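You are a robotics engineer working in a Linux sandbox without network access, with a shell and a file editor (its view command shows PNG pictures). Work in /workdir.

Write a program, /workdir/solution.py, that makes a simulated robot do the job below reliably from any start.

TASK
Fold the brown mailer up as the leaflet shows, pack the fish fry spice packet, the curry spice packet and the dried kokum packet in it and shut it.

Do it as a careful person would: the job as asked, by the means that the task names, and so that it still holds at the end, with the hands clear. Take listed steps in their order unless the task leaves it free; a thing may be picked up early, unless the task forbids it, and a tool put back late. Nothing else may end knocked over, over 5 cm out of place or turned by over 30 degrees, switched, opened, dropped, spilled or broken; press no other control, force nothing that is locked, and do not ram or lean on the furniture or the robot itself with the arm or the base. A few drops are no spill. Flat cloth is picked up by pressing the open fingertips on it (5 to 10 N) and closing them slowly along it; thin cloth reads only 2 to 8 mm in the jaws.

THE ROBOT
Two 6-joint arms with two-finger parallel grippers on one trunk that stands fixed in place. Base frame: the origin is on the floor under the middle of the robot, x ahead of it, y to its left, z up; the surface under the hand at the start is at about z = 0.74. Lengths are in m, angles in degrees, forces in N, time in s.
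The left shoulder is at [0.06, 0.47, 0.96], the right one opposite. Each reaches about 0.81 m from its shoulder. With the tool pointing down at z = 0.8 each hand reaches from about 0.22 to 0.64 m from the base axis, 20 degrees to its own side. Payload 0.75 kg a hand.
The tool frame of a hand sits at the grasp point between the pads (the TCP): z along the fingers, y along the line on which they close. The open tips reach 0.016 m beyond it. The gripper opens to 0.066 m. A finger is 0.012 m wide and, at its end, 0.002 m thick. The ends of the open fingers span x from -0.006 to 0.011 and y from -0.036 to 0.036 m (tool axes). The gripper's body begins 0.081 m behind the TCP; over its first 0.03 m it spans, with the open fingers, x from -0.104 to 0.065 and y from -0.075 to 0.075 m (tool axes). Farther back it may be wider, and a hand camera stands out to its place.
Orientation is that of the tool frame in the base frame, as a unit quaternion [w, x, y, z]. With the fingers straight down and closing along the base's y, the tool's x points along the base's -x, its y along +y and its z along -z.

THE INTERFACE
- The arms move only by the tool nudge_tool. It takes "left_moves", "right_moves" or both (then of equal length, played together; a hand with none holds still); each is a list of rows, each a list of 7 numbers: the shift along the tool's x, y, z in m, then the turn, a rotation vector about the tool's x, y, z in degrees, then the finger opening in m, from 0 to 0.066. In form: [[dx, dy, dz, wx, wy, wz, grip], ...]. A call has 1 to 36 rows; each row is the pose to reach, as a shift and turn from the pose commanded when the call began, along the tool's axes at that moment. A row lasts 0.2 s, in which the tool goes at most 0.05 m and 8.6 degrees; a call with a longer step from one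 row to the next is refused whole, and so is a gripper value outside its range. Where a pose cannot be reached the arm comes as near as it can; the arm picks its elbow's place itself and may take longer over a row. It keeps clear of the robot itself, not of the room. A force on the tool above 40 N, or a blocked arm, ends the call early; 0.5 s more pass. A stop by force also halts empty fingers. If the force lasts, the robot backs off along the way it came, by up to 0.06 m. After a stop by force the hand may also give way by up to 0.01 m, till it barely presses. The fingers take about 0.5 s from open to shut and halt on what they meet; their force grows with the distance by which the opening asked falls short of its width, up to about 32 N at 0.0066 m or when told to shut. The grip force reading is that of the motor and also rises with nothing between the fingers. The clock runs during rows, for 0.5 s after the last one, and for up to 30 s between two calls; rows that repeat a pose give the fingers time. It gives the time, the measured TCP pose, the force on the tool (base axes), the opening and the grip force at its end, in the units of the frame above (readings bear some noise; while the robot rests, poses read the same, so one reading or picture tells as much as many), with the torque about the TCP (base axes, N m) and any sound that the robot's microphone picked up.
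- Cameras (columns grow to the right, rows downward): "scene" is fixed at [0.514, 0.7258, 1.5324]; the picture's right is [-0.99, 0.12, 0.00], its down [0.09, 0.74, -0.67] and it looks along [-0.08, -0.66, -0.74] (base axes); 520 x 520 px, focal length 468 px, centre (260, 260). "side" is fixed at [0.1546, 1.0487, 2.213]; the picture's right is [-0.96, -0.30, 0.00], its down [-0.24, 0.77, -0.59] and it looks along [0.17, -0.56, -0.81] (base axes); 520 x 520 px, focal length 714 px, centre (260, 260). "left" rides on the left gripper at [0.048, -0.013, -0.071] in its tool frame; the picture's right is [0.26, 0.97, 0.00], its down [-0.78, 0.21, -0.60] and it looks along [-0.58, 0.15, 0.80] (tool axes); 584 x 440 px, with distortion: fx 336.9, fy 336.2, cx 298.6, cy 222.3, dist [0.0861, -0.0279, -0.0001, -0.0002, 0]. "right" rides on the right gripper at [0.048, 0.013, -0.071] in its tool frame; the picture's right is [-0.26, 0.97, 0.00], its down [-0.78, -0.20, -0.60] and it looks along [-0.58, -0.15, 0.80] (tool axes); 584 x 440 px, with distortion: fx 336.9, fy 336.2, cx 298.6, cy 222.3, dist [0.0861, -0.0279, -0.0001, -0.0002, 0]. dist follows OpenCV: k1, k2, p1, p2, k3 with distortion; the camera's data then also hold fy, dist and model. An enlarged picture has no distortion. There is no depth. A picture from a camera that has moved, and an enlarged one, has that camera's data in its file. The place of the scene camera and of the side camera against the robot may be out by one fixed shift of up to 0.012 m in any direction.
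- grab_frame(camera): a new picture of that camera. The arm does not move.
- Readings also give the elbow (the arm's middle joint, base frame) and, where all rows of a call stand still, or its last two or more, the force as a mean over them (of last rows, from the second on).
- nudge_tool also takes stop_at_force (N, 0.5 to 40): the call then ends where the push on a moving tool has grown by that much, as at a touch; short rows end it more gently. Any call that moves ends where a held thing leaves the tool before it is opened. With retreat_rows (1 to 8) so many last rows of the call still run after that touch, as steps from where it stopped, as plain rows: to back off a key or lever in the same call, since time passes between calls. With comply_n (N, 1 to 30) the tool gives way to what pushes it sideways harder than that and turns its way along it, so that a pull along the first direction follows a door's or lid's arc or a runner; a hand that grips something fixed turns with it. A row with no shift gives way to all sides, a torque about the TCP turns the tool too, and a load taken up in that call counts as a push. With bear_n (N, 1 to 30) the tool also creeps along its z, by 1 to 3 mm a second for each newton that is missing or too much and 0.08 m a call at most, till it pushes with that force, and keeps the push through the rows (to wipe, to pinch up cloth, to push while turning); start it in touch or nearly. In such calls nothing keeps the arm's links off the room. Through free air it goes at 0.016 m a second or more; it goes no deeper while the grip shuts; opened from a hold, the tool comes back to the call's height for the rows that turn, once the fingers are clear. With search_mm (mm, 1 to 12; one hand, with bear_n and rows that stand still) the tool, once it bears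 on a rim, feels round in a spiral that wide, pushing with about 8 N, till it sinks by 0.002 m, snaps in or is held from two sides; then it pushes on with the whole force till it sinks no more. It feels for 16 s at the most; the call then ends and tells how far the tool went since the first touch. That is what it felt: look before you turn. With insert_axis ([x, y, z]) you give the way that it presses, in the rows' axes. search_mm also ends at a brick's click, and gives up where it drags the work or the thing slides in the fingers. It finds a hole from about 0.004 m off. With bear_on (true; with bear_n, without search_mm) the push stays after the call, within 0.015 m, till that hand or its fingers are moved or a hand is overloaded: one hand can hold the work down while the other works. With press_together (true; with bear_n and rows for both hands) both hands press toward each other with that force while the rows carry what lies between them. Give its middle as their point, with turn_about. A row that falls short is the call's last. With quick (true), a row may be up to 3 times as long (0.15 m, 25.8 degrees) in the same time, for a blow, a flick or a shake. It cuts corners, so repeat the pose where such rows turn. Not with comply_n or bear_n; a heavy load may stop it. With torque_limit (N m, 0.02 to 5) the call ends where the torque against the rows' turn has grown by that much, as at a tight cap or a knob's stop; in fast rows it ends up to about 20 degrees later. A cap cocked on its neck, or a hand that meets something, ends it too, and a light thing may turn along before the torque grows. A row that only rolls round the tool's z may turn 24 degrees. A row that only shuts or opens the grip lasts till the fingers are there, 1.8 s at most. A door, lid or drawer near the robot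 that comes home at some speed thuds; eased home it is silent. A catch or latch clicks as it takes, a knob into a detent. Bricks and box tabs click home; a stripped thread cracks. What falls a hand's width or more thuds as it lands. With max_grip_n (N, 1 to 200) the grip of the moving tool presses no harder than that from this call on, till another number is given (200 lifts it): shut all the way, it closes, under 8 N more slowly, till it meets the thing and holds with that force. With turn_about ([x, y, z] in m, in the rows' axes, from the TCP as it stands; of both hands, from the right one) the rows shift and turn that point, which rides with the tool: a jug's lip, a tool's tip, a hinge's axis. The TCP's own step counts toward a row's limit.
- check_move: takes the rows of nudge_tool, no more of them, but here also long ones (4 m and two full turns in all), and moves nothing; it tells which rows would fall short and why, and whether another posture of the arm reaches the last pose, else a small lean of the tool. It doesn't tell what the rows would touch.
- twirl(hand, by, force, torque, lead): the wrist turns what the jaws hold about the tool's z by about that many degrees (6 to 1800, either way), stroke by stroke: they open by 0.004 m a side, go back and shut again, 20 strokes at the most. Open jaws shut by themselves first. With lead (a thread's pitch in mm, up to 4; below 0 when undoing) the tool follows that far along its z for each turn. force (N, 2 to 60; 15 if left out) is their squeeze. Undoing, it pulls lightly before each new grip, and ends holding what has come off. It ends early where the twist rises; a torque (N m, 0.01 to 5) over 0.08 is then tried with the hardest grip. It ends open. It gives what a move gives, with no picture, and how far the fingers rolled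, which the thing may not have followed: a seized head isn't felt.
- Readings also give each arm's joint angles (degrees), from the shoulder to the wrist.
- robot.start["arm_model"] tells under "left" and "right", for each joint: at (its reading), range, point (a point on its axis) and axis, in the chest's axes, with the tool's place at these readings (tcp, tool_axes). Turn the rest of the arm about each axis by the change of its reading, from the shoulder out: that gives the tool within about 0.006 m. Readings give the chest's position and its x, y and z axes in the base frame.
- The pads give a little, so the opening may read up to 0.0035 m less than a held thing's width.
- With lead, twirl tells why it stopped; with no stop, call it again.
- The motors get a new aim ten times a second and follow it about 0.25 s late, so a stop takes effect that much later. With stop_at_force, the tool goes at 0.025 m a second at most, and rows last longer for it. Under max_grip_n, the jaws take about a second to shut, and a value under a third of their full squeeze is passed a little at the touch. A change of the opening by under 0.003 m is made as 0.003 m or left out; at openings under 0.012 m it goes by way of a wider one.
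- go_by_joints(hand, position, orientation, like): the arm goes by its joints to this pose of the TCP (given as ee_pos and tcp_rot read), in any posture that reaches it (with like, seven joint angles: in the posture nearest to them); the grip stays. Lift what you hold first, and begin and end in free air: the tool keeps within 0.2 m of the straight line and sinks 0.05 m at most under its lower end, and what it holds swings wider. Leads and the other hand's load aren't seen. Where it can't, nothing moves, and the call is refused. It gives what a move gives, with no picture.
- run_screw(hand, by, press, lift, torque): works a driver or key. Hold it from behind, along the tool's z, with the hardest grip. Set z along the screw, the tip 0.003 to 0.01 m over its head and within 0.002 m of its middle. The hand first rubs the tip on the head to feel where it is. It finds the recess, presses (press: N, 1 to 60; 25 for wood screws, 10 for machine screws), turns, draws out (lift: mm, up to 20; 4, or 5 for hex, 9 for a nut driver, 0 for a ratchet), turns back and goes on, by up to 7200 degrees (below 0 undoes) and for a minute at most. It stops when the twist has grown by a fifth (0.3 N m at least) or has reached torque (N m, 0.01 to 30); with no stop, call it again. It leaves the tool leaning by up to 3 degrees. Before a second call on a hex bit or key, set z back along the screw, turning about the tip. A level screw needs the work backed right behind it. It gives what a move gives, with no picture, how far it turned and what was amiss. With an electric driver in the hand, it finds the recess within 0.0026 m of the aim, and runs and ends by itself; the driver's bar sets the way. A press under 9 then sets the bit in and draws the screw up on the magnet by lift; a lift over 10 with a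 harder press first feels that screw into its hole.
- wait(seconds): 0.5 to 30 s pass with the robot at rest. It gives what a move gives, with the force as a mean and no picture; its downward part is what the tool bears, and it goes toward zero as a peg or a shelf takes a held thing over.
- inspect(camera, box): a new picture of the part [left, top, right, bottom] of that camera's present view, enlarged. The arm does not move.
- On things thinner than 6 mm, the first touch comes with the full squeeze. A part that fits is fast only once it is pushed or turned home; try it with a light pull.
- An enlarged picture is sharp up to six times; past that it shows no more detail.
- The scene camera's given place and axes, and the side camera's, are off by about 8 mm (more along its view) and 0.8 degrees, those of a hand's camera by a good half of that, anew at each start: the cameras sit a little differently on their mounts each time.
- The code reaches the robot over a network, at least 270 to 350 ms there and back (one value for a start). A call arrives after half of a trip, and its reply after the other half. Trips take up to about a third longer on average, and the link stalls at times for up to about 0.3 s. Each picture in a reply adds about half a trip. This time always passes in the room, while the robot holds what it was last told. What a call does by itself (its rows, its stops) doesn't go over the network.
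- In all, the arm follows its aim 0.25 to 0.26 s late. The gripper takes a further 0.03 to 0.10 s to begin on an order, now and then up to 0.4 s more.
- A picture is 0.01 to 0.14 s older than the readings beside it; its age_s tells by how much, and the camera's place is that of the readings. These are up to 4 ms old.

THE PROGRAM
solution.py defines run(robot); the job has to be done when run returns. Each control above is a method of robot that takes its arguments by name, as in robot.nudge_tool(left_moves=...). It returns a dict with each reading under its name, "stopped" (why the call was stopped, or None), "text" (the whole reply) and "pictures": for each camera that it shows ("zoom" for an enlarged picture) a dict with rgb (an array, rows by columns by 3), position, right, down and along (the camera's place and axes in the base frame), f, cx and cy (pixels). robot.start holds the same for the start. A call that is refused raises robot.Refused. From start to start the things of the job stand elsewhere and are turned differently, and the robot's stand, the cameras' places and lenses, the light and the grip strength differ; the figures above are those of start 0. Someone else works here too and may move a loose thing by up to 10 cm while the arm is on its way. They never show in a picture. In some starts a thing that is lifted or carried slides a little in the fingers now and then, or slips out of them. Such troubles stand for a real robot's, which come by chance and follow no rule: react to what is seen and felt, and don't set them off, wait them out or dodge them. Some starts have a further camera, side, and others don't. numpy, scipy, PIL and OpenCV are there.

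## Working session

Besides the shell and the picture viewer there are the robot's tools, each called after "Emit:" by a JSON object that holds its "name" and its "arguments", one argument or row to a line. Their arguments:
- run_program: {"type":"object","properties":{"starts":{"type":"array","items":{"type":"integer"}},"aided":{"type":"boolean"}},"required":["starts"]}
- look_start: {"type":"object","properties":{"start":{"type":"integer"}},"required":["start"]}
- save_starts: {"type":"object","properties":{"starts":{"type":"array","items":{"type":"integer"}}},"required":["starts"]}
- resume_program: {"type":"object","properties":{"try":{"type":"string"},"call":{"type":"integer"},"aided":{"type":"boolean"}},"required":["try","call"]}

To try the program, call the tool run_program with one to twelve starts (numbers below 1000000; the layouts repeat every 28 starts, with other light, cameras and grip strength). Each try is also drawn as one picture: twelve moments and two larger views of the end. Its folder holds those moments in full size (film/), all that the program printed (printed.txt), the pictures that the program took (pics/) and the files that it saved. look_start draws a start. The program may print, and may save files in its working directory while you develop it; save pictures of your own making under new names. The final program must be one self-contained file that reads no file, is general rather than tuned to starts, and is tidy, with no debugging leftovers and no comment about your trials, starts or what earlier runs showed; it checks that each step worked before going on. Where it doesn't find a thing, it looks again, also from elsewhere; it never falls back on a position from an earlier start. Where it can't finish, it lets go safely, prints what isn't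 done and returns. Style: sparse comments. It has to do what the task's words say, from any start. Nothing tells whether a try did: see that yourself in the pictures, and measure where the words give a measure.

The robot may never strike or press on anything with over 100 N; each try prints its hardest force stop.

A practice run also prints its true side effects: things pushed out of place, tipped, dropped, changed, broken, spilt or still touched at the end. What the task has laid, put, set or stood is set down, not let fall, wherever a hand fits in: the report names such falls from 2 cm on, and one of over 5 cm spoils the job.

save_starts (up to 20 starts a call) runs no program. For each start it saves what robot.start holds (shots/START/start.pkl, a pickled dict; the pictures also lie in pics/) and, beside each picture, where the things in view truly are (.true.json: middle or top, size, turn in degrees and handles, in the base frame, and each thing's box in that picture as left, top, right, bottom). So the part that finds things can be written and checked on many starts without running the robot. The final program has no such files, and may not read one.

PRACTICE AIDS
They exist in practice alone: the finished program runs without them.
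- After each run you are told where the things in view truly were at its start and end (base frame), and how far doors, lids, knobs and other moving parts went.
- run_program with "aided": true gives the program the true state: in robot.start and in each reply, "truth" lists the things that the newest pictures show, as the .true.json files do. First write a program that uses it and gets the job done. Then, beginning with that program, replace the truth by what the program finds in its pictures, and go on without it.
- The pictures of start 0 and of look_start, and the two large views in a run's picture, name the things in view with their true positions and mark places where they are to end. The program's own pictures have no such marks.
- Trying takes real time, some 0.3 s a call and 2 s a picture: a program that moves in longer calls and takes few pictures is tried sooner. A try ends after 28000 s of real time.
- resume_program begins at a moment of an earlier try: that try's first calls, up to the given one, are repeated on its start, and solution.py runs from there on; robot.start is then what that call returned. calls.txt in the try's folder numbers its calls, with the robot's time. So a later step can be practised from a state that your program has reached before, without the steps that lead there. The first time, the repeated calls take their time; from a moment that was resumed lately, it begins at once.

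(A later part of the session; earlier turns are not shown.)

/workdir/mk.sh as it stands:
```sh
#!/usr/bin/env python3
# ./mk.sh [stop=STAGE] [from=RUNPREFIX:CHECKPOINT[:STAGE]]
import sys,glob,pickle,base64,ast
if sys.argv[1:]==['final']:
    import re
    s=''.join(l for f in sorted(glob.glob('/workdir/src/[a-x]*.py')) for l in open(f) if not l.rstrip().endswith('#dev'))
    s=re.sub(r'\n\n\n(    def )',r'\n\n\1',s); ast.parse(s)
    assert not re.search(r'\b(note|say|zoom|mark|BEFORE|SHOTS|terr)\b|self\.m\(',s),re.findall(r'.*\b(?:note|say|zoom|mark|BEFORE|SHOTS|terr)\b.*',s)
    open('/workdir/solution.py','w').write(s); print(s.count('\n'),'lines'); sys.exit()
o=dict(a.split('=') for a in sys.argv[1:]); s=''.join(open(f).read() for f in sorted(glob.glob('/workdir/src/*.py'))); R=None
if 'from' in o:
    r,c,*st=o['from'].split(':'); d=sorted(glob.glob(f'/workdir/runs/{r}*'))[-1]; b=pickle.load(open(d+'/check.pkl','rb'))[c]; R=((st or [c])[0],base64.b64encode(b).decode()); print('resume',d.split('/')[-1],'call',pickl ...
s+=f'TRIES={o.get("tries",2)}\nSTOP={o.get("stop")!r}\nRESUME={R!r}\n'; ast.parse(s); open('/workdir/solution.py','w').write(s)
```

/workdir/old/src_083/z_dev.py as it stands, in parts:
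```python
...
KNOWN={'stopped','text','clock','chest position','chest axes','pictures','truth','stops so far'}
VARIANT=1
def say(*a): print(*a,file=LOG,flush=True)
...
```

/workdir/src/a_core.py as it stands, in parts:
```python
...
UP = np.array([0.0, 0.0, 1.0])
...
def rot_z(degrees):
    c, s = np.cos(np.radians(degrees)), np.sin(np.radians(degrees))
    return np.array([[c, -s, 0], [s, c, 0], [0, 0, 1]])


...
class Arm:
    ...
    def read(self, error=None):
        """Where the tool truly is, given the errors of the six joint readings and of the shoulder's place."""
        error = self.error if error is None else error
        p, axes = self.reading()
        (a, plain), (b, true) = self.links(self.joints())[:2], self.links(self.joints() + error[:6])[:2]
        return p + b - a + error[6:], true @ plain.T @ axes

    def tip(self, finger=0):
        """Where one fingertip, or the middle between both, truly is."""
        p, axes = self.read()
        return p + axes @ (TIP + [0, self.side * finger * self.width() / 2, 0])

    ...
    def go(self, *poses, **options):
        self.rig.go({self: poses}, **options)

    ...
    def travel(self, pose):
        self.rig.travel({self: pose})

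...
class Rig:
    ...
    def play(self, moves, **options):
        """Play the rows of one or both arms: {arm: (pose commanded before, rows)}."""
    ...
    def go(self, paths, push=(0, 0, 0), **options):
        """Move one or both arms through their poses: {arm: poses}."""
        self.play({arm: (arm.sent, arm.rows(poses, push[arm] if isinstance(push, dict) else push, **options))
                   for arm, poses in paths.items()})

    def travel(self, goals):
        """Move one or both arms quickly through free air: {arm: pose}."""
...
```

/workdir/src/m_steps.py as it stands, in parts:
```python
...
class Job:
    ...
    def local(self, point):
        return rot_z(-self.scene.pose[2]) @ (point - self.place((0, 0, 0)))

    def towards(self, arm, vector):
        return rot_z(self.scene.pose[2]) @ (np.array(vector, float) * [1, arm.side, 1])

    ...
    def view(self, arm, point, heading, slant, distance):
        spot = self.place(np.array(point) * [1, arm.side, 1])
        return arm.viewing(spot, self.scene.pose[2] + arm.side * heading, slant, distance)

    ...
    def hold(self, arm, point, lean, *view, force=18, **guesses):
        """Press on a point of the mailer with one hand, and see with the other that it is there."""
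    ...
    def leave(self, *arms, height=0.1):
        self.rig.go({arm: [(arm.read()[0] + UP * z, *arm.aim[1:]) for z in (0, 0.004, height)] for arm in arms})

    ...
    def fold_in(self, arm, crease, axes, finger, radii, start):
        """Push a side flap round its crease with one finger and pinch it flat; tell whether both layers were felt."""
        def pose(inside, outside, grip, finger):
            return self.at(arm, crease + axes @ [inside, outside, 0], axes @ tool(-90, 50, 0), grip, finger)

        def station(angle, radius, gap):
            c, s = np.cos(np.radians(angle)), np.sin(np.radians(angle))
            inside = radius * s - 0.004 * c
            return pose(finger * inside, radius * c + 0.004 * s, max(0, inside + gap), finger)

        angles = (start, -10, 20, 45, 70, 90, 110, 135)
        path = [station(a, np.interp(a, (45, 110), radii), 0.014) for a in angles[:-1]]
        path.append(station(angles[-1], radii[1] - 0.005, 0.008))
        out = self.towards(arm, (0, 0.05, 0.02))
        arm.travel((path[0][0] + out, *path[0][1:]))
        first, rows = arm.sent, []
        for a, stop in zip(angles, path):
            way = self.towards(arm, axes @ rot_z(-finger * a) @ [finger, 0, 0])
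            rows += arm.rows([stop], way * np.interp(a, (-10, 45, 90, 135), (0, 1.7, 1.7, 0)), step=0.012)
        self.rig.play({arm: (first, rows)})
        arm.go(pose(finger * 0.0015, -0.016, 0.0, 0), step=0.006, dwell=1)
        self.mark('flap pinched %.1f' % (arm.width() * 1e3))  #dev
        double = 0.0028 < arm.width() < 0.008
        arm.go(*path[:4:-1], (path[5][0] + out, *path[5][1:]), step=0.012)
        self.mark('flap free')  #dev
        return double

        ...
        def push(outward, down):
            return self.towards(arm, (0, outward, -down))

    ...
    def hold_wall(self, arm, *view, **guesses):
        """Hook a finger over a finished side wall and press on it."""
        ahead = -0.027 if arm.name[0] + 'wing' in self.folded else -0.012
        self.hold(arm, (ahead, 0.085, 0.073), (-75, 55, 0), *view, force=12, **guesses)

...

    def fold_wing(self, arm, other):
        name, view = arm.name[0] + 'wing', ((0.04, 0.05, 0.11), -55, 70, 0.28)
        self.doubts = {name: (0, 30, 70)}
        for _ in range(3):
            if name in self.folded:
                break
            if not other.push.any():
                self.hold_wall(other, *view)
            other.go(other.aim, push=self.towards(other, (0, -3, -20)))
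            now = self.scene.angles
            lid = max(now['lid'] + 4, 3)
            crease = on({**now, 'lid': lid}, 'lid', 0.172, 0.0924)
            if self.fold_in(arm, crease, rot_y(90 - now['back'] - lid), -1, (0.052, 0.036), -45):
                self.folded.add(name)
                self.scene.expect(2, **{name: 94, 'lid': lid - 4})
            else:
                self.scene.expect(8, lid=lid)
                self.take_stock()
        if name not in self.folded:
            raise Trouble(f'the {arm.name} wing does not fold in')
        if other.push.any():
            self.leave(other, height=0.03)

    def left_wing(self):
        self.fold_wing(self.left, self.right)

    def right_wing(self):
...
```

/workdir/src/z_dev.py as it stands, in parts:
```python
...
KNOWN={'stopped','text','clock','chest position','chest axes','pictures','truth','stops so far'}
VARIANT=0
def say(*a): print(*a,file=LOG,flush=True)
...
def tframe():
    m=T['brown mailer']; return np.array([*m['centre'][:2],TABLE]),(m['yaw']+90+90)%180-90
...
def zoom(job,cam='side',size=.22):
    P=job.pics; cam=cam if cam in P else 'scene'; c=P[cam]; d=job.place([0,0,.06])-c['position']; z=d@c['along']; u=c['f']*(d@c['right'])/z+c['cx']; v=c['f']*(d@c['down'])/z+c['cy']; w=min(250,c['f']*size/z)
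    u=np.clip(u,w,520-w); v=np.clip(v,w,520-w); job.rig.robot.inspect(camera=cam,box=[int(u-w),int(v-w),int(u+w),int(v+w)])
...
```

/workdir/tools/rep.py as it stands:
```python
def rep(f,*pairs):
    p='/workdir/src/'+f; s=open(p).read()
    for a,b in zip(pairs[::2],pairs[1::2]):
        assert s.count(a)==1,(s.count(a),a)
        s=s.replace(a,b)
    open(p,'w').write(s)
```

Emit:
{"name": "resume_program", "arguments": {
  "try": "080_start25",
  "call": 317,
  "aided": true
}}

```text
start 25: the program ran to its end; ended at 775 s after 79 calls; force stops 2, the hardest at 43 N; side effects: none; picture: runs/084_start25/film.png
truly, at the start (base frame, m): brown mailer middle [0.376, 0.14, 0.741], turned -62.0 degrees; fish fry spice packet middle [0.651, -0.174, 0.752], turned 126.0 degrees; brown mailer inside top [0.379, 0.142, 0.743], turned -62.0 degrees; curry spice packet middle [0.571, -0.226, 0.752], turned 119.0 degrees; dried kokum packet middle [0.492, -0.278, 0.752], turned 125.0 degrees; brown mailer front wall middle [0.298, 0.099, 0.741], turned to -0.0 degrees (shut 90.0, open 0.0); brown mailer right front ear middle [0.357, -0.009, 0.741], turned to -0.0 degrees (shut 90.0, open 0.0); brown mailer right outer wall middle [0.442, 0.017, 0.741], turned to -0.0 degrees (shut 90.0, open 0.0); brown mailer right wall top middle [0.46, -0.019, 0.741], turned to 0.0 degrees (shut 90.0, open 0.0); brown mailer back wall middle [0.453, 0.182, 0.741], turned to -0.0 degrees (shut 90.0, open 0.0); brown mailer right back ear middle [0.51, 0.072, 0.741], turned to 0.0 degrees (shut 90.0, open 0.0); brown mailer left front ear middle [0.242, 0.208, 0.741], turned to -0.0 degrees (shut 90.0, open 0.0); brown mailer right inner wall middle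 [0.479, -0.053, 0.741], turned to 0.0 degrees (shut 90.0, open 0.0); brown mailer left outer wall middle [0.31, 0.264, 0.741], turned to -0.0 degrees (shut 90.0, open 0.0); brown mailer left back ear middle [0.394, 0.289, 0.741], turned to 0.0 degrees (shut 90.0, open 0.0); brown mailer left wall top middle [0.291, 0.299, 0.741], turned to 0.0 degrees (shut 90.0, open 0.0)
truly, at the end (base frame, m): brown mailer middle [0.333, 0.115, 0.741], turned -95.0 degrees; fish fry spice packet middle [0.332, 0.112, 0.783], turned 87.0 degrees; brown mailer inside top [0.337, 0.114, 0.743], turned -95.0 degrees; curry spice packet middle [0.334, 0.118, 0.751], turned 87.0 degrees; dried kokum packet middle [0.334, 0.107, 0.767], turned 85.0 degrees; brown mailer left wall top middle [0.341, 0.215, 0.814], turned to 93.7 degrees (shut 90.0, open 0.0); brown mailer left front ear middle [0.312, 0.217, 0.777], turned to 89.7 degrees (shut 90.0, open 0.0); brown mailer left outer wall middle [0.342, 0.218, 0.778], turned to 89.7 degrees (shut 90.0, open 0.0); brown mailer left lid wing middle [0.343, 0.206, 0.786], turned to 90.4 degrees (shut 90.0, open 0.0); brown mailer left inner wall middle [0.341, 0.211, 0.778], turned to 85.7 degrees (shut 90.0, open 0.0); brown mailer left back ear middle [0.369, 0.212, 0.776], turned to 89.8 degrees (shut 90.0, open 0.0); brown mailer right wall top middle [0.325, 0.015, 0.814], turned to 93.1 degrees (shut 90.0, open 0.0); brown mailer right outer wall middle [0.324, 0.012, 0.778], turned to 89.6 degrees (shut 90.0, open 0.0); brown mailer lid middle [0.333, 0.115, 0.812], turned to 91.4 degrees (shut 90.0, open 0.0); brown mailer right front ear middle [0.296, 0.017, 0.777], turned to 89.5 degrees (shut 90.0, open 0.0); brown mailer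 right inner wall middle [0.325, 0.019, 0.779], turned to 86.3 degrees (shut 90.0, open 0.0)
truly, parts that move: brown mailer front wall turns from 90 (shut) to 0 (open) degrees: -0 at the start, -0 to 136.6 on the way, 89.3 at the end; brown mailer right front ear turns from 90 (shut) to 0 (open) degrees: -0 at the start, -6.2 to 172 on the way, 89.5 at the end; brown mailer right outer wall turns from 90 (shut) to 0 (open) degrees: -0 at the start, -0.1 to 90.3 on the way, 89.6 at the end; brown mailer right wall top turns from 90 (shut) to 0 (open) degrees: 0 at the start, -0.3 to 98.9 on the way, 93.1 at the end; brown mailer back wall turns from 90 (shut) to 0 (open) degrees: -0 at the start, -0.1 to 150.1 on the way, 91 at the end; brown mailer right back ear turns from 90 (shut) to 0 (open) degrees: 0 at the start, -36.7 to 172 on the way, 89.5 at the end; brown mailer left front ear turns from 90 (shut) to 0 (open) degrees: -0 at the start, -3.6 to 172 on the way, 89.7 at the end; brown mailer right inner wall turns from 90 (shut) to 0 (open) degrees: 0 at the start, 0 to 110.5 on the way, 86.3 at the end
TROUBLE a move was cut short
TROUBLE a move was cut short
```

```bash
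cd /workdir && cut -c1-170 runs/084_start25/log.txt | head -60
```

```text
## 317 628s >> left_wing
318 630s r [322  10 831] [-1 -4  0] F [ 0 -2 22] w0.0  | 331 105 -1 2/0 back=90 front=89 lid=2 lwing=-3 rbe=90 rfe=90 rin=84 rout=90 rtop=95 rwing=-8 tuck=74
319 632s l [411 303 899] [0 1 1] F [-2 -1  0] w0.0  | 331 105 -1 2/0 back=90 front=89 lid=2 lwing=-3 rbe=90 rfe=90 rin=85 rout=90 rtop=95 rwing=-8 tuck=74
320 637s l [367 199 873] [0 2 0] F [-3  3  1] w33.3  | 331 105 -1 2/0 lbe=90 lid=-3 lin=87 ltop=92 lwing=122 rbe=90 rfe=90 rin=85 rout=90 rtop=95 rwing=-8
321 639s l [372 199 874] [-1 -1  0] F [-3  1  1] w4.7  | 331 105 -1 2/0 lbe=90 lid=5 ltop=92 lwing=172 rbe=90 rfe=90 rin=85 rout=90 rtop=95 rwing=-8 tuck=74
## 321 flap pinched 4.7 | 331 105 -1 2/0 lbe=90 lid=5 ltop=92 lwing=172 rbe=90 rfe=90 rin=85 rout=90 rtop=95 rwing=-8 tuck=74
322 642s l [359 270 893] [0 0 0] F [ 3 -1 -1] w54.6  | 331 105 -1 2/0 back=90 front=90 lid=4 ltop=92 lwing=93 rbe=90 rfe=90 rin=85 rout=90 rtop=95 rwing=-8
## 322 flap free | 331 105 -1 2/0 back=90 front=90 lid=4 ltop=92 lwing=93 rbe=90 rfe=90 rin=85 rout=90 rtop=95 rwing=-8
323 643s r [322  11 862] [0 0 1] F [ 1  0 -2] w0.0  | 330 104 -1 2/0 lbe=90 lid=4 ltop=92 lwing=93 rbe=90 rfe=90 rin=85 rout=90 rtop=95 rwing=-8 tuck=74
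## 323 643s >> right_wing
324 644s l [299 207 914] [ 1  1 -1] F [ 2  0 -1] w0.0  | 330 104 -1 2/0 front=90 lid=4 ltop=92 lwing=93 rbe=90 rfe=90 rin=85 rout=90 rtop=95 rwing=-8 tuck=74
325 646s l [297 207 836] [-2  0  0] F [1 0 1] w0.0  | 330 104 -1 2/0 lbe=90 lfe=90 lin=87 lout=90 ltop=92 lwing=93 rfe=90 rin=85 rout=90 rtop=95 rwing=-8
326 648s l [296 206 831] [-2 -1  3] F [-3  0 22] w0.0  | 330 104 -1 2/0 lbe=90 lfe=90 lin=84 lout=90 ltop=95 lwing=93 rfe=90 rin=85 rout=90 rtop=95 rwing=-8
327 648s l [296 206 831] [-3  0  0] F [ 1 -4 10] w0.0  | 330 104 1 2/1 lbe=90 lfe=90 lin=84 lout=90 ltop=95 lwing=93 rfe=90 rin=85 rout=90 rtop=95 rwing=-8
328 652s r [261 -77 924] [ 0 -1  0] F [ 1  3 -1] w66.0  | 330 104 0 2/1 back=90 front=90 lbe=90 lfe=89 lid=4 lin=84 lout=90 ltop=95 lwing=93 rwing=-8 tuck=74
## 329 look r 111/m101 3 6 0.9 front=90(90) back=90(90) lid=4(4) tuck=76(74) lfe=90(89) lbe=90(90) lout=90(90) ltop=91(95) lin=90(84) lwing=94(93) rfe=89 rbe=89 rout=90 r
## hold off [-2.  2.  6.]
330 654s l [296 206 831] [-3  0  0] F [ 1 -3 24] w0.0  | 329 104 0 2/0 back=90 front=90 lbe=90 lfe=89 lid=4 lin=84 lout=90 ltop=95 lwing=93 rwing=-8 tuck=74
331 657s r [427 -73 900] [ 1 -1  1] F [-2 -1  1] w0.0  | 329 104 0 2/0 back=90 front=90 lbe=90 lfe=90 lid=4 lin=84 lout=90 ltop=95 lwing=93 rwing=-8 tuck=74
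332 662s r [394  10 871] [ 21 -18  -2] F [2 2 0] w32.5 stopped in row 19 (left hand): the force on the tool passed its limit at 43 N (the readings are from after the stop
333 663s l [295 208 829] [-3  1 -2] F [ 0  1 21] w0.3  | 331 111 -1 0/0 front=90 lbe=90 lfe=90 lid=8 lin=84 lout=90 ltop=95 lwing=93 rbe=90 rtop=94 rwing=39
## TROUBLE a move was cut short [('right_wing', 1568), ('fold_wing', 1553), ('fold_in', 1149), ('play', 289)]
## 334 663s >> trouble1
335 665s r [396   8 873] [ 2 -2  3] F [ 4  2 -3] w52.3  | 329 110 0 -1/0 front=90 lbe=90 lfe=90 lid=13 lin=84 lout=90 ltop=95 lwing=93 rbe=90 rtop=94 rwing=39
336 667s r [389 -21 978] [-2  0 12] F [ 0  0 -2] w52.5  | 328 110 -1 -1/0 back=91 front=90 lbe=90 lfe=90 lid=5 lin=84 lout=90 ltop=95 lwing=93 rwing=38 tuck=74
337 669s l [297 205 835] [ 2 -2  5] F [ 0  0 -1] w0.0  | 328 110 -1 -1/0 back=91 front=90 lbe=90 lfe=90 lid=5 lin=85 lout=90 ltop=95 lwing=93 rwing=38 tuck=74
338 671s l [287 239 926] [2 0 3] F [ 1  0 -2] w0.0  | 328 110 -1 -1/0 front=90 lbe=90 lfe=90 lid=5 lin=85 lout=90 ltop=95 lwing=93 rtop=94 rwing=38 tuck=74
339 674s l [300 381 984] [0 1 4] F [-1  0 -2] w66.0  | 328 110 -1 -1/0 back=91 lid=5 ltop=95 lwing=93 rbe=90 rfe=90 rin=86 rout=90 rtop=94 rwing=38 tuck=74
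## jump left True [0. 1. 4.]
340 675s l [300 382 983] [0 2 3] F [-2  0 -1] w66.0  | 328 110 -1 -1/0 back=91 lid=5 ltop=95 lwing=93 rbe=90 rfe=90 rin=86 rout=90 rtop=94 rwing=38 tuck=74
341 677s r [ 298 -221  986] [-2 -1  6] F [2 2 0] w66.0  | 328 110 -1 -1/0 lbe=90 lfe=90 lid=5 lin=85 lout=90 ltop=95 lwing=93 rout=90 rtop=94 rwing=38 tuck=74
## jump right True [-2. -1.  6.]
342 678s r [ 298 -222  984] [-2 -2  4] F [-1 -1  0] w66.0  | 328 110 -1 -1/0 lbe=90 lfe=90 lid=5 lin=85 lout=90 ltop=95 lwing=93 rout=90 rtop=94 rwing=38 tuck=74
343 680s l [244 286 959] [-2  1  0] F [ 1 -2  2] w66.0  | 328 110 -1 -1/0 back=91 front=90 lbe=90 lfe=90 lid=5 lin=85 lout=90 ltop=95 lwing=93 rwing=38 tuck=74
## 344 look l 122/122/129/m109/m119/m113 4 3 0.8 front=90(90) back=90(91) lid=7(5) tuck=71(74) lfe=90(90) lbe=90(90) lout=90(90) ltop=91(95) lin=90(85) lwing=97(93) rfe=9
## 344 680s >> fold_tuck1
## 344 680s >> left_wing1
## 344 680s >> right_wing1
345 684s l [303 211 915] [0 2 0] F [1 0 1] w0.0  | 328 110 -1 -1/0 back=91 front=90 lbe=90 lfe=90 lid=5 lin=85 lout=90 ltop=95 lwing=93 rtop=94 tuck=74
346 685s l [303 210 838] [0 1 1] F [0 0 1] w0.0  | 328 110 -1 -1/0 back=91 front=90 lbe=90 lfe=90 lid=5 lin=85 lout=90 ltop=95 lwing=93 rtop=94 tuck=74
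347 687s l [301 211 830] [-1  2  2] F [-7  6 28] w0.0  | 328 110 -1 -1/0 back=91 front=90 lbe=91 lfe=90 lid=5 lin=85 lout=90 ltop=95 lwing=93 rtop=94 tuck=74
348 689s r [253 -72 924] [-1 -1 -1] F [0 1 1] w66.0  | 329 110 -1 -1/0 back=91 front=90 lbe=91 lfe=90 lid=5 lin=85 lout=90 ltop=95 lwing=93 rwing=38 tuck=74
## 349 look r 116/m99 3 4 0.8 front=91(90) back=90(91) lid=8(5) tuck=72(74) lfe=90(90) lbe=90(91) lout=90(90) ltop=91(95) lin=90(85) lwing=95(93) rfe=89 rbe=89 rout=90 rt
## hold off [-1.  1.  5.]
350 691s l [301 210 830] [-2  1  2] F [-1 -1  1] w0.0 stopped in row 1 (left hand): the force on the tool passed its limit at 43 N (the readings are from after the stop);
## TROUBLE a move was cut short [('right_wing', 1568), ('fold_wing', 1549), ('go', 201), ('go', 294), ('play', 289)]
## 351 691s >> trouble2
352 693s l [301 210 830] [0 0 0] F [ 1 -1 -1] w0.0  | 330 109 -1 -2/0 back=91 front=90 lbe=90 lfe=90 lid=4 lin=85 lout=90 ltop=94 lwing=93 rwing=38 tuck=74
353 696s l [295 243 926] [2 1 3] F [ 0  0 -3] w0.0  | 330 109 -1 -2/0 lbe=90 lfe=90 lid=4 lin=85 lout=90 ltop=94 lwing=93 rfe=90 rtop=94 rwing=38 tuck=74
354 697s r [252 -73 924] [0 0 0] F [ 0  1 -2] w66.0  | 330 109 -1 -2/0 lbe=90 lfe=90 lid=4 lin=85 lout=90 ltop=94 lwing=93 rfe=90 rtop=94 rwing=38 tuck=74
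355 699s r [ 236  -94 1029] [0 1 6] F [ 1  1 -2] w66.0  | 330 109 -1 -2/0 back=91 front=90 lbe=90 lfe=90 lid=4 lin=85 lout=90 ltop=94 lwing=93 rwing=38 tuck=74
356 702s l [301 380 982] [1 0 2] F [ 0  1 -2] w65.5  | 330 109 -1 -2/0 lbe=90 lfe=90 lin=85 lout=90 ltop=94 lwing=93 rfe=90 rout=90 rtop=94 rwing=38 tuck=74
## jump left True [ 1. -0.  2.]
357 703s l [301 380 982] [1 0 2] F [ 1  0 -1] w65.5  | 330 109 -1 -2/0 lbe=90 lfe=90 lin=85 lout=90 ltop=94 lwing=93 rfe=90 rout=90 rtop=94 rwing=38 tuck=74
358 704s r [ 301 -219  985] [1 1 5] F [-1 -2 -1] w66.0  | 330 109 -1 -2/0 lbe=90 lfe=90 lid=4 lin=85 lout=90 ltop=94 lwing=93 rout=90 rtop=94 rwing=38 tuck=74
## jump right True [1. 1. 5.]
359 706s r [ 301 -219  983] [1 1 3] F [-1 -2 -1] w66.0  | 330 109 -1 -2/0 lbe=90 lfe=90 lid=4 lin=85 lout=90 ltop=94 lwing=93 rout=90 rtop=94 rwing=38 tuck=74
360 707s l [255 294 959] [-1  1  0] F [ 2 -1  1] w65.5  | 330 109 -1 -2/0 back=91 front=90 lbe=90 lfe=90 lid=4 lin=85 lout=90 ltop=94 lwing=93 rwing=38 tuck=74
## 361 look l 124/139/136/m105/m122/m119 2 4 1.2 front=91(90) back=90(91) lid=6(4) tuck=71(74) lfe=90(90) lbe=90(90) lout=90(90) ltop=91(94) lin=90(85) lwing=98(93) rfe=8
## 361 707s >> fold_tuck2
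```

```bash
cd /workdir && grep -h "^332 " runs/084_start25/log.txt | cut -c1-600; for d in runs/079* runs/080*; do grep -B1 '## [0-9]* firm' $d/log.txt | head -1 | cut -d'|' -f1; done; python3 - <<'E'
exec(open('/workdir/tools/rep.py').read())
rep('z_dev.py','VARIANT=0','VARIANT=1')
rep('m_steps.py',"""(0, 1.7, 1.7, 0)), step=0.012)
""","""(0, 1.7, 1.7, 0)), step=0.012)
            if VARIANT: self.rig.play({arm: (first, rows)}); first, rows = arm.sent, [arm.sent]; zoom(self, 'scene', 0.16); c, y = tframe(); self.mark('%d tip %s aim %s' % (a, (rot_z(-y) @ (arm.tip(finger) - c) * 1e3).round(), (self.local(arm.tip(finger)) * 1e3).round()), arm.name)  #dev
""")
rep('m_steps.py',"(0, -3, -20)","(0, -3, -13)")
E
./mk.sh from=080_start25:left_wing stop=shut tries=0
```

```text
332 662s r [394  10 871] [ 21 -18  -2] F [2 2 0] w32.5 stopped in row 19 (left hand): the force on the tool passed its limit at 43 N (the readings are from after the stop); the commanded pose is now the measured one stopped in row 19 (left hand): the force on the tool passed its limit at 43 N (the readings are from after the stop); the commanded pose is now the measured one | 331 111 -1 0/0 front=90 lbe=90 lfe=90 lid=8 lin=85 lout=90 ltop=94 lwing=93 rbe=90 rtop=94 rwing=39
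223 453s l [308 206 827] [-2  1 -1] F [-1 -1 36] w0.0  
252 500s l [310 210 828] [-1  3  0] F [-1 -1 37] w0.0  
303 600s l [304 207 826] [-4  2 -2] F [-2 -2 34] w0.0  
214 432s l [304 206 825] [-5  1 -3] F [ 0 -2 31] w0.0  
237 472s l [307 208 826] [-1  2 -2] F [ 0 -2 33] w0.0  
255 502s l [307 205 826] [ 0  1 -2] F [-1  0 35] w0.0  
223 446s l [308 207 830] [-3  2 -1] F [-3 -2 32] w0.0  
223 460s l [313 209 829] [1 1 1] F [-1 -1 37] w0.0  
237 477s l [306 206 826] [-1  0 -3] F [ 0 -3 33] w0.0  
249 508s l [306 208 826] [-3  2 -2] F [ 0 -2 31] w0.0  
223 450s l [308 209 827] [-2  2 -1] F [-2 -1 35] w0.0  
214 440s l [306 206 826] [-3  0 -3] F [-4 -2 37] w0.0  
263 518s l [303 209 826] [-4  2 -3] F [-2 -2 33] w0.0  
252 499s l [306 208 826] [-2  3 -2] F [-1 -2 35] w0.0  
237 471s l [305 206 825] [-4  1 -4] F [-1 -3 29] w0.0  
219 432s l [309 210 829] [0 2 1] F [ 0  0 38] w0.0  
224 445s l [311 205 829] [-1  0  1] F [-1 -1 36] w0.0  
233 474s l [313 207 829] [-1  0  1] F [-2 -2 37] w0.0  
238 476s l [307 207 825] [-3  1 -3] F [ 0 -3 33] w0.0  
211 436s l [306 206 826] [-2  1 -2] F [ 2 -2 32] w0.0  
resume 080_start25 call 317
```

Emit:
{"name": "resume_program", "arguments": {
  "try": "080_start25",
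  "call": 317,
  "aided": true
}}

```text
start 25: the program ran to its end; ended at 760 s after 110 calls; force stops 0; side effects: none; picture: runs/085_start25/film.png
truly, at the start (base frame, m): brown mailer middle [0.376, 0.14, 0.741], turned -62.0 degrees; fish fry spice packet middle [0.651, -0.174, 0.752], turned 126.0 degrees; brown mailer inside top [0.379, 0.142, 0.743], turned -62.0 degrees; curry spice packet middle [0.571, -0.226, 0.752], turned 119.0 degrees; dried kokum packet middle [0.492, -0.278, 0.752], turned 125.0 degrees; brown mailer front wall middle [0.298, 0.099, 0.741], turned to -0.0 degrees (shut 90.0, open 0.0); brown mailer right front ear middle [0.357, -0.009, 0.741], turned to -0.0 degrees (shut 90.0, open 0.0); brown mailer right outer wall middle [0.442, 0.017, 0.741], turned to -0.0 degrees (shut 90.0, open 0.0); brown mailer right wall top middle [0.46, -0.019, 0.741], turned to 0.0 degrees (shut 90.0, open 0.0); brown mailer back wall middle [0.453, 0.182, 0.741], turned to -0.0 degrees (shut 90.0, open 0.0); brown mailer right back ear middle [0.51, 0.072, 0.741], turned to 0.0 degrees (shut 90.0, open 0.0); brown mailer left front ear middle [0.242, 0.208, 0.741], turned to -0.0 degrees (shut 90.0, open 0.0); brown mailer right inner wall middle [0.479, -0.053, 0.741], turned to 0.0 degrees (shut 90.0, open 0.0); brown mailer left outer wall middle [0.31, 0.264, 0.741], turned to -0.0 degrees (shut 90.0, open 0.0); brown mailer left back ear middle [0.394, 0.289, 0.741], turned to 0.0 degrees (shut 90.0, open 0.0); brown mailer left wall top middle [0.291, 0.299, 0.741], turned to 0.0 degrees (shut 90.0, open 0.0)
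truly, at the end (base frame, m): brown mailer middle [0.307, 0.089, 0.741], turned -81.0 degrees; fish fry spice packet middle [0.306, 0.088, 0.783], turned 100.0 degrees; brown mailer inside top [0.311, 0.09, 0.743], turned -81.0 degrees; curry spice packet middle [0.307, 0.094, 0.751], turned 101.0 degrees; dried kokum packet middle [0.309, 0.083, 0.767], turned 98.0 degrees; brown mailer left lid wing middle [0.315, 0.182, 0.862], turned to 92.8 degrees (shut 90.0, open 0.0); brown mailer left wall top middle [0.291, 0.188, 0.814], turned to 93.9 degrees (shut 90.0, open 0.0); brown mailer left outer wall middle [0.29, 0.191, 0.778], turned to 89.6 degrees (shut 90.0, open 0.0); brown mailer lid middle [0.356, 0.097, 0.864], turned to 3.0 degrees (shut 90.0, open 0.0); brown mailer tuck flap middle [0.322, 0.091, 0.922], turned to 73.4 degrees (shut 90.0, open 0.0); brown mailer front wall middle [0.256, 0.08, 0.778], turned to 89.6 degrees (shut 90.0, open 0.0); brown mailer back wall middle [0.358, 0.097, 0.778], turned to 89.7 degrees (shut 90.0, open 0.0); brown mailer right lid wing middle [0.345, 0.004, 0.862], turned to 93.6 degrees (shut 90.0, open 0.0); brown mailer right wall top middle [0.324, -0.01, 0.814], turned to 93.8 degrees (shut 90.0, open 0.0); brown mailer right inner wall middle [0.323, -0.006, 0.778], turned to 85.7 degrees (shut 90.0, open 0.0); brown mailer right front ear middle [0.295, -0.015, 0.777], turned to 89.5 degrees (shut 90.0, open 0.0)
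truly, parts that move: brown mailer front wall turns from 90 (shut) to 0 (open) degrees: -0 at the start, -0 to 89.6 on the way, 89.6 at the end; brown mailer right front ear turns from 90 (shut) to 0 (open) degrees: -0 at the start, -0 to 90 on the way, 89.5 at the end; brown mailer right outer wall turns from 90 (shut) to 0 (open) degrees: -0 at the start, -0 to 90.3 on the way, 89.6 at the end; brown mailer right wall top turns from 90 (shut) to 0 (open) degrees: 0 at the start, 0 to 94.9 on the way, 93.8 at the end; brown mailer back wall turns from 90 (shut) to 0 (open) degrees: -0 at the start, -0 to 91 on the way, 89.7 at the end; brown mailer right back ear turns from 90 (shut) to 0 (open) degrees: 0 at the start, 0 to 90 on the way, 89.5 at the end; brown mailer left front ear turns from 90 (shut) to 0 (open) degrees: -0 at the start, -0 to 90 on the way, 89.5 at the end; brown mailer right inner wall turns from 90 (shut) to 0 (open) degrees: 0 at the start, 0 to 85.7 on the way, 85.7 at the end
```

```bash
cd /workdir && sed -E 's/(front|lbe|lfe|lin|lout|ltop|rbe|rfe|rin|rout|rtop|back)=[0-9]+(\([0-9]+\))?\??( |$)//g' runs/085_start25/notes.txt | cut -c1-170; grep -n "firm" -B3 -A3 src/m_steps.py | head -20
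```

```text
317 628s >> left_wing
322 -45 tip [ 88. 133. 127.] aim [ 87. 126. 127.] | 331 105 -1 2/0 lid=2 lwing=-3 rwing=-8
325 -10 tip [ 62. 150. 123.] aim [ 61. 143. 123.] | 331 105 -1 2/0 lid=2 rwing=-8
328 20 tip [ 34. 149. 120.] aim [ 32. 143. 120.] | 330 105 -1 2/0 lid=6 lwing=19 rwing=-8
331 45 tip [ 21. 139. 119.] aim [ 12. 133. 119.] | 327 105 -1 4/0 lid=7 lwing=35 rwing=-8
334 70 tip [ 29. 116. 119.] aim [  6. 112. 119.] | 320 105 -1 7/0 lid=8 lwing=46 rwing=-8
337 90 tip [ 43. 106. 119.] aim [  6.  95. 119.] | 312 95 -1 11/0 lid=10 lwing=26 rwing=-8
340 110 tip [ 51.  96. 120.] aim [ 14.  84. 120.] | 311 93 -1 11/0 lid=7 lwing=27 rwing=-8
343 135 tip [ 59.  84. 120.] aim [ 24.  74. 120.] | 311 93 -1 11/0 lid=6 lwing=25 rwing=-8 tuck=74
345 flap pinched 0.0 | 311 93 -1 11/0 lid=5 lwing=24 rwing=-8 tuck=74
346 flap free | 310 93 -1 11/0 lid=5 lwing=24 rwing=-8 tuck=74
354 look l -4/-5/1/m76/m92/m68 2 3 1.6 lid=6(5) tuck=71(74) lwing=24(24) rwing=-4(-8)
360 look l 126/m107 2 4 0.3 lid=5(4) tuck=74(74) lwing=25(24) rwing=-7(-8)
hold off [-1. -2.  6.]
365 -45 tip [ 88. 130. 127.] aim [ 84. 127. 127.] | 310 92 -1 11/0 lid=4 lwing=24 rwing=-8 tuck=74
368 -10 tip [ 60. 147. 123.] aim [ 57. 143. 123.] | 310 92 -1 11/0 lid=4 lwing=24 rwing=-8
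371 20 tip [ 32. 146. 118.] aim [ 29. 142. 118.] | 310 92 -1 11/0 lwing=26 rwing=-8
374 45 tip [ 12. 136. 116.] aim [  9. 132. 116.] | 310 92 -1 11/0 lwing=47 rwing=-8
377 70 tip [  9. 114. 115.] aim [  3. 111. 115.] | 309 92 -1 12/0 lwing=72 rwing=-8
380 90 tip [ 10.  99. 115.] aim [  4.  95. 115.] | 309 92 -1 12/0 lid=4 lwing=94 rwing=-8
383 110 tip [ 16.  87. 117.] aim [ 10.  84. 117.] | 309 92 -1 12/0 lwing=112 rwing=-8
386 135 tip [ 26.  77. 117.] aim [ 21.  73. 117.] | 309 92 -1 11/0 lwing=131 rwing=-8 tuck=74
388 flap pinched 5.7 | 309 92 -1 11/0 lid=5 lwing=172 rwing=-8 tuck=74
389 flap free | 309 92 -1 11/0 lid=3 lwing=93 rwing=-8
390 717s >> right_wing
395 look r 126/m106 3 5 1.1 lid=4(3) tuck=75(74) lwing=94(93) rwing=-8(-8)
hold off [1. 0. 6.]
400 -45 tip [  89. -118.  129.] aim [  85. -126.  129.] | 310 90 -1 11/0 lid=3 lwing=93 rwing=-8
403 -10 tip [  65. -136.  125.] aim [  60. -144.  125.] | 310 89 -1 11/0 lid=5 lwing=93 
406 20 tip [  37. -137.  121.] aim [  32. -145.  121.] | 310 89 -1 11/0 lid=13 lwing=93 rwing=13
409 45 tip [  22. -126.  118.] aim [  13. -135.  118.] | 308 88 -1 10/0 lid=15 lwing=93 rwing=31
412 70 tip [  17. -106.  118.] aim [   6. -114.  118.] | 307 88 0 9/0 lid=14 lwing=93 rwing=62
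415 90 tip [ 16. -91. 118.] aim [  6. -98. 118.] | 307 89 -1 9/0 lid=3 lwing=93 rwing=97 tuck=74
418 110 tip [ 21. -77. 118.] aim [ 12. -85. 118.] | 307 89 -1 9/0 lwing=93 rwing=115
421 135 tip [ 33. -69. 119.] aim [ 24. -77. 119.] | 307 89 -1 9/0 lid=-3 lwing=93 rwing=135 tuck=74
423 flap pinched 4.9 | 307 89 -1 9/0 lid=5 lwing=93 rwing=172 tuck=73
424 flap free | 308 89 -1 9/0 lid=3 lwing=93 rwing=94
427 759s >> shut
570-    def right_latch(self):
571-        self.latch(self.right)
572-        self.left.go(self.left.aim, push=-UP * 24, dwell=0.6)
573:        self.mark('firm')  #dev
574-        self.leave(self.left, self.right, height=0.07)
575-        zoom(self)  #dev
576-
```

```bash
cd /workdir && for d in runs/079*start{0,5,7,13} runs/080*start{2,17,25}; do echo $d; grep -E '>> right_ears|wall held|firm|>> pack' -A0 $d/notes.txt | grep -oE '^[0-9]+ [a-z]+|l(top|in|out)=[0-9]+' | tr '\n' ' '; echo; grep -B2 -A2 '## [0-9]* firm' $d/log.txt | grep -v '##' | sed -E 's/(front|lbe|lfe|rbe|rfe|back|lid|rwing|lwing|tuck)=-?[0-9]+ ?//g' | cut -c1-150; done; grep -l "firm" old/*/m_steps.py; grep -n -i "firm\|tab" lg nt n2 2>/dev/null | head
```

```text
runs/079_start0
169 wall lin=95 lout=90 ltop=85 223 firm lin=85 lout=90 ltop=95 
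222 452s r [317  -3 817] [-1  0  1] F [ 2  5 -2] w50.8  | 330 108 0 2/0 lin=85 lout=90 ltop=95 rin=86 rout=90 rtop=94
223 453s l [308 206 827] [-2  1 -1] F [-1 -1 36] w0.0  | 330 108 1 2/1 lin=85 lout=90 ltop=95 rin=86 rout=90 rtop=94
224 455s l [308 204 898] [ 1 -1  0] F [ 1  0 -2] w0.0  | 329 111 0 3/0 lin=85 lout=90 ltop=95 rin=86 rout=90 rtop=94 
224 455s r [316  -3 888] [-1  0  1] F [ 0  0 -3] w50.8  | 329 111 0 3/0 lin=85 lout=90 ltop=95 rin=86 rout=90 rtop=94 
runs/079_start5
163 wall lin=87 lout=90 ltop=93 223 firm lin=85 lout=90 ltop=95 
222 448s r [314  -2 816] [0 0 0] F [ 3  4 -2] w50.5  | 324 108 0 1/0 lin=85 lout=90 ltop=95 rin=86 rout=90 rtop=94
223 450s l [308 209 827] [-2  2 -1] F [-2 -1 35] w0.0  | 324 108 -1 1/0 lin=85 lout=90 ltop=95 rin=86 rout=90 rtop=94
224 451s l [308 210 898] [1 1 0] F [ 0  1 -2] w0.0  | 324 110 0 1/0 lin=85 lout=90 ltop=95 rin=86 rout=90 rtop=94 
224 451s r [315  -2 887] [ 1 -1  1] F [ 0  1 -2] w50.5  | 324 110 0 1/0 lin=85 lout=90 ltop=95 rin=86 rout=90 rtop=94 
runs/079_start7
160 wall lin=86 lout=90 ltop=94 214 firm lin=85 lout=90 ltop=95 
213 438s r [314  -2 817] [-1  1  1] F [ 2  3 -2] w50.4  | 321 111 0 1/0 lin=85 lout=90 ltop=95 rin=86 rout=90 rtop=94
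214 440s l [306 206 826] [-3  0 -3] F [-4 -2 37] w0.0  | 321 111 1 1/1 lin=85 lout=90 ltop=95 rin=86 rout=90 rtop=94
215 442s l [304 206 896] [-2  0  0] F [ 0  1 -3] w0.0  | 321 113 0 1/0 lin=85 lout=90 ltop=95 rin=86 rout=90 rtop=94 
215 442s r [315  -1 887] [ 0  1 -1] F [ 0  0 -2] w50.4  | 321 113 0 1/0 lin=85 lout=90 ltop=95 rin=86 rout=90 rtop=94 
runs/079_start13
192 wall lin=86 lout=90 ltop=94 252 firm lin=85 lout=90 ltop=95 
251 498s r [318  -3 817] [0 0 1] F [ 3  6 -2] w51.1  | 333 108 0 3/0 lin=85 lout=90 ltop=95 rin=86 rout=90 rtop=94
252 500s l [310 210 828] [-1  3  0] F [-1 -1 37] w0.0  | 333 108 2 3/1 lin=85 lout=90 ltop=95 rin=86 rout=90 rtop=94
253 502s l [311 211 897] [ 1  1 -1] F [ 0  0 -2] w0.0  | 332 113 0 4/0 lin=85 lout=90 ltop=95 rin=86 rout=90 rtop=94 
253 502s r [318  -4 887] [-1  0  0] F [ 0  0 -3] w51.1  | 332 113 0 4/0 lin=85 lout=90 ltop=95 rin=86 rout=90 rtop=94 
runs/080_start2
192 wall lin=95 lout=90 ltop=85 252 firm lin=85 lout=90 ltop=95 
251 497s r [316  -4 816] [0 0 0] F [ 3  6 -2] w50.6  | 324 112 0 3/0 lin=85 lout=90 ltop=95 rin=86 rout=90 rtop=94
252 499s l [306 208 826] [-2  3 -2] F [-1 -2 35] w0.0  | 324 112 0 3/1 lin=85 lout=90 ltop=95 rin=86 rout=90 rtop=94
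253 501s l [306 210 894] [ 0  1 -2] F [-1  1 -2] w0.0  | 324 114 0 3/0 lin=85 lout=90 ltop=95 rin=86 rout=90 rtop=94 
253 501s r [316  -5 887] [ 1 -1  0] F [ 0  0 -1] w50.6  | 324 114 0 3/0 lin=85 lout=90 ltop=95 rin=86 rout=90 rtop=94 
runs/080_start17
203 wall lin=98 lout=90 ltop=82 263 firm lin=85 lout=90 ltop=95 
262 517s r [315  -2 816] [0 1 0] F [ 3  5 -2] w51.0  | 327 110 0 3/0 lin=85 lout=90 ltop=95 rin=86 rout=90 rtop=94
263 518s l [303 209 826] [-4  2 -3] F [-2 -2 33] w0.0  | 327 110 0 2/1 lin=85 lout=90 ltop=95 rin=86 rout=90 rtop=94
264 520s l [303 209 894] [ 0  0 -1] F [ 0  0 -2] w0.0  | 327 113 0 3/0 lin=85 lout=90 ltop=95 rin=86 rout=90 rtop=94 
264 520s r [315  -2 889] [0 0 2] F [ 0  0 -2] w51.0  | 327 113 0 3/0 lin=85 lout=90 ltop=95 rin=86 rout=90 rtop=94 
runs/080_start25
173 wall lin=100 lout=90 ltop=81 233 firm lin=85 lout=90 ltop=95 361 wall lin=86 lout=90 ltop=94 
232 472s r [321  -4 817] [0 0 1] F [ 3  4 -1] w50.4  | 331 106 0 2/0 lin=85 lout=90 ltop=95 rin=86 rout=90 rtop=94
233 474s l [313 207 829] [-1  0  1] F [-2 -2 37] w0.0  | 331 106 0 2/0 lin=85 lout=90 ltop=95 rin=86 rout=90 rtop=94
234 476s l [313 208 899] [0 1 0] F [-1  0 -3] w0.0  | 331 109 0 2/0 lin=85 lout=90 ltop=95 rin=86 rout=90 rtop=94 
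234 476s r [321  -5 889] [ 1 -1  2] F [ 0  2 -2] w50.4  | 331 109 0 2/0 lin=85 lout=90 ltop=95 rin=86 rout=90 rtop=94 
old/src_073/m_steps.py
old/src_079/m_steps.py
old/src_080/m_steps.py
old/src_083/m_steps.py
```

```bash
cd /workdir && python3 - <<'E'
exec(open('/workdir/tools/rep.py').read())
rep('m_steps.py',"push=-UP * 24, dwell=0.6)","push=-UP * 17, dwell=0.6)")
rep('m_steps.py',"""            if not other.push.any():
                self.hold_wall(other, *view)
            other.go(other.aim, push=self.towards(other, (0, -3, -13)))
""","""            if other.push.any():
                self.leave(other, height=0.04)
            else:
                other.travel(self.view(other, *view))
            self.hold(other, (-0.042, 0, 0.067), (-38, 38, 0), *view, force=11)
""")
rep('m_steps.py',"""            self.leave(other, height=0.03)
""","""            self.leave(other, height=0.04)
            other.travel(self.view(other, *view))
""")
rep('m_steps.py',"""    def fold_wing(self, arm, other):
""","""    def fold_wing(self, arm, other):
        \"\"\"Fold a lid wing in; the other hand bears on the front wall's middle, or the mailer would turn about it.\"\"\"
""")
E
grep -n "def fold_wing" -A32 src/m_steps.py; ./mk.sh; python3 tools/dry.py all; ./mk.sh from=080_start25:left_wing stop=shut tries=0
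```

```text
741:    def fold_wing(self, arm, other):
742-        """Fold a lid wing in; the other hand bears on the front wall's middle, or the mailer would turn about it."""
743-        name, view = arm.name[0] + 'wing', ((0.04, 0.05, 0.11), -55, 70, 0.28)
744-        self.doubts = {name: (0, 30, 70)}
745-        for _ in range(3):
746-            if name in self.folded:
747-                break
748-            if other.push.any():
749-                self.leave(other, height=0.04)
750-            else:
751-                other.travel(self.view(other, *view))
752-            self.hold(other, (-0.042, 0, 0.067), (-38, 38, 0), *view, force=11)
753-            now = self.scene.angles
754-            lid = max(now['lid'] + 4, 3)
755-            crease = on({**now, 'lid': lid}, 'lid', 0.172, 0.0924)
756-            if self.fold_in(arm, crease, rot_y(90 - now['back'] - lid), -1, (0.052, 0.036), -45):
757-                self.folded.add(name)
758-                self.scene.expect(2, **{name: 94, 'lid': lid - 4})
759-            else:
760-                self.scene.expect(8, lid=lid)
761-                self.take_stock()
762-        if name not in self.folded:
763-            raise Trouble(f'the {arm.name} wing does not fold in')
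764-        if other.push.any():
765-            self.leave(other, height=0.04)
766-            other.travel(self.view(other, *view))
767-
768-    def left_wing(self):
769-        self.fold_wing(self.left, self.right)
770-
771-    def right_wing(self):
772-        self.fold_wing(self.right, self.left)
773-        self.right.travel(self.park(self.right))
0 100 calls 232 s FAILED KeyError('brown mailer') [('left_ears', 1172), ('fold_ears', 1164), ('fold_in', 1149), ('tframe', 1694)] {('front_wall', 1106, 'l', 'hands'): -3}
resume 080_start25 call 317
```

Emit:
{"name": "resume_program", "arguments": {
  "try": "080_start25",
  "call": 317,
  "aided": true
}}

```text
start 25: the program ran to its end; ended at 721 s after 75 calls; force stops 0; side effects: none; picture: runs/086_start25/film.png
truly, at the start (base frame, m): brown mailer middle [0.376, 0.14, 0.741], turned -62.0 degrees; fish fry spice packet middle [0.651, -0.174, 0.752], turned 126.0 degrees; brown mailer inside top [0.379, 0.142, 0.743], turned -62.0 degrees; curry spice packet middle [0.571, -0.226, 0.752], turned 119.0 degrees; dried kokum packet middle [0.492, -0.278, 0.752], turned 125.0 degrees; brown mailer front wall middle [0.298, 0.099, 0.741], turned to -0.0 degrees (shut 90.0, open 0.0); brown mailer right front ear middle [0.357, -0.009, 0.741], turned to -0.0 degrees (shut 90.0, open 0.0); brown mailer right outer wall middle [0.442, 0.017, 0.741], turned to -0.0 degrees (shut 90.0, open 0.0); brown mailer right wall top middle [0.46, -0.019, 0.741], turned to 0.0 degrees (shut 90.0, open 0.0); brown mailer back wall middle [0.453, 0.182, 0.741], turned to -0.0 degrees (shut 90.0, open 0.0); brown mailer right back ear middle [0.51, 0.072, 0.741], turned to 0.0 degrees (shut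 90.0, open 0.0); brown mailer left front ear middle [0.242, 0.208, 0.741], turned to -0.0 degrees (shut 90.0, open 0.0); brown mailer right inner wall middle [0.479, -0.053, 0.741], turned to 0.0 degrees (shut 90.0, open 0.0); brown mailer left outer wall middle [0.31, 0.264, 0.741], turned to -0.0 degrees (shut 90.0, open 0.0); brown mailer left back ear middle [0.394, 0.289, 0.741], turned to 0.0 degrees (shut 90.0, open 0.0); brown mailer left wall top middle [0.291, 0.299, 0.741], turned to 0.0 degrees (shut 90.0, open 0.0)
truly, at the end (base frame, m): brown mailer middle [0.327, 0.104, 0.741], turned -88.0 degrees; fish fry spice packet middle [0.326, 0.103, 0.783], turned 93.0 degrees; curry spice packet middle [0.328, 0.109, 0.751], turned 94.0 degrees; dried kokum packet middle [0.328, 0.098, 0.767], turned 91.0 degrees; brown mailer left lid wing middle [0.346, 0.204, 0.862], turned to 74.3 degrees (shut 90.0, open 0.0); brown mailer left wall top middle [0.323, 0.204, 0.814], turned to 92.2 degrees (shut 90.0, open 0.0); brown mailer left outer wall middle [0.323, 0.207, 0.778], turned to 89.6 degrees (shut 90.0, open 0.0); brown mailer tuck flap middle [0.341, 0.104, 0.922], turned to 73.3 degrees (shut 90.0, open 0.0); brown mailer lid middle [0.376, 0.106, 0.864], turned to 2.6 degrees (shut 90.0, open 0.0); brown mailer front wall middle [0.275, 0.102, 0.778], turned to 89.3 degrees (shut 90.0, open 0.0); brown mailer back wall middle [0.379, 0.106, 0.778], turned to 90.3 degrees (shut 90.0, open 0.0); brown mailer right lid wing middle [0.353, 0.014, 0.862], turned to 93.0 degrees (shut 90.0, open 0.0); brown mailer right wall top middle [0.331, 0.004, 0.814], turned to 93.8 degrees (shut 90.0, open 0.0); brown mailer right inner wall middle [0.331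, 0.007, 0.778], turned to 85.7 degrees (shut 90.0, open 0.0); brown mailer right front ear middle [0.302, 0.002, 0.777], turned to 89.5 degrees (shut 90.0, open 0.0); brown mailer right outer wall middle [0.331, 0.0, 0.778], turned to 89.6 degrees (shut 90.0, open 0.0)
truly, parts that move: brown mailer front wall turns from 90 (shut) to 0 (open) degrees: -0 at the start, -0 to 90.4 on the way, 89.3 at the end; brown mailer right front ear turns from 90 (shut) to 0 (open) degrees: -0 at the start, -0 to 89.5 on the way, 89.5 at the end; brown mailer right outer wall turns from 90 (shut) to 0 (open) degrees: -0 at the start, -0 to 89.7 on the way, 89.6 at the end; brown mailer right wall top turns from 90 (shut) to 0 (open) degrees: 0 at the start, 0 to 94.9 on the way, 93.8 at the end; brown mailer back wall turns from 90 (shut) to 0 (open) degrees: -0 at the start, -0 to 91 on the way, 90.3 at the end; brown mailer right back ear turns from 90 (shut) to 0 (open) degrees: 0 at the start, 0 to 89.5 on the way, 89.5 at the end; brown mailer left front ear turns from 90 (shut) to 0 (open) degrees: -0 at the start, -0 to 89.5 on the way, 89.5 at the end; brown mailer right inner wall turns from 90 (shut) to 0 (open) degrees: 0 at the start, 0 to 85.7 on the way, 85.7 at the end
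```

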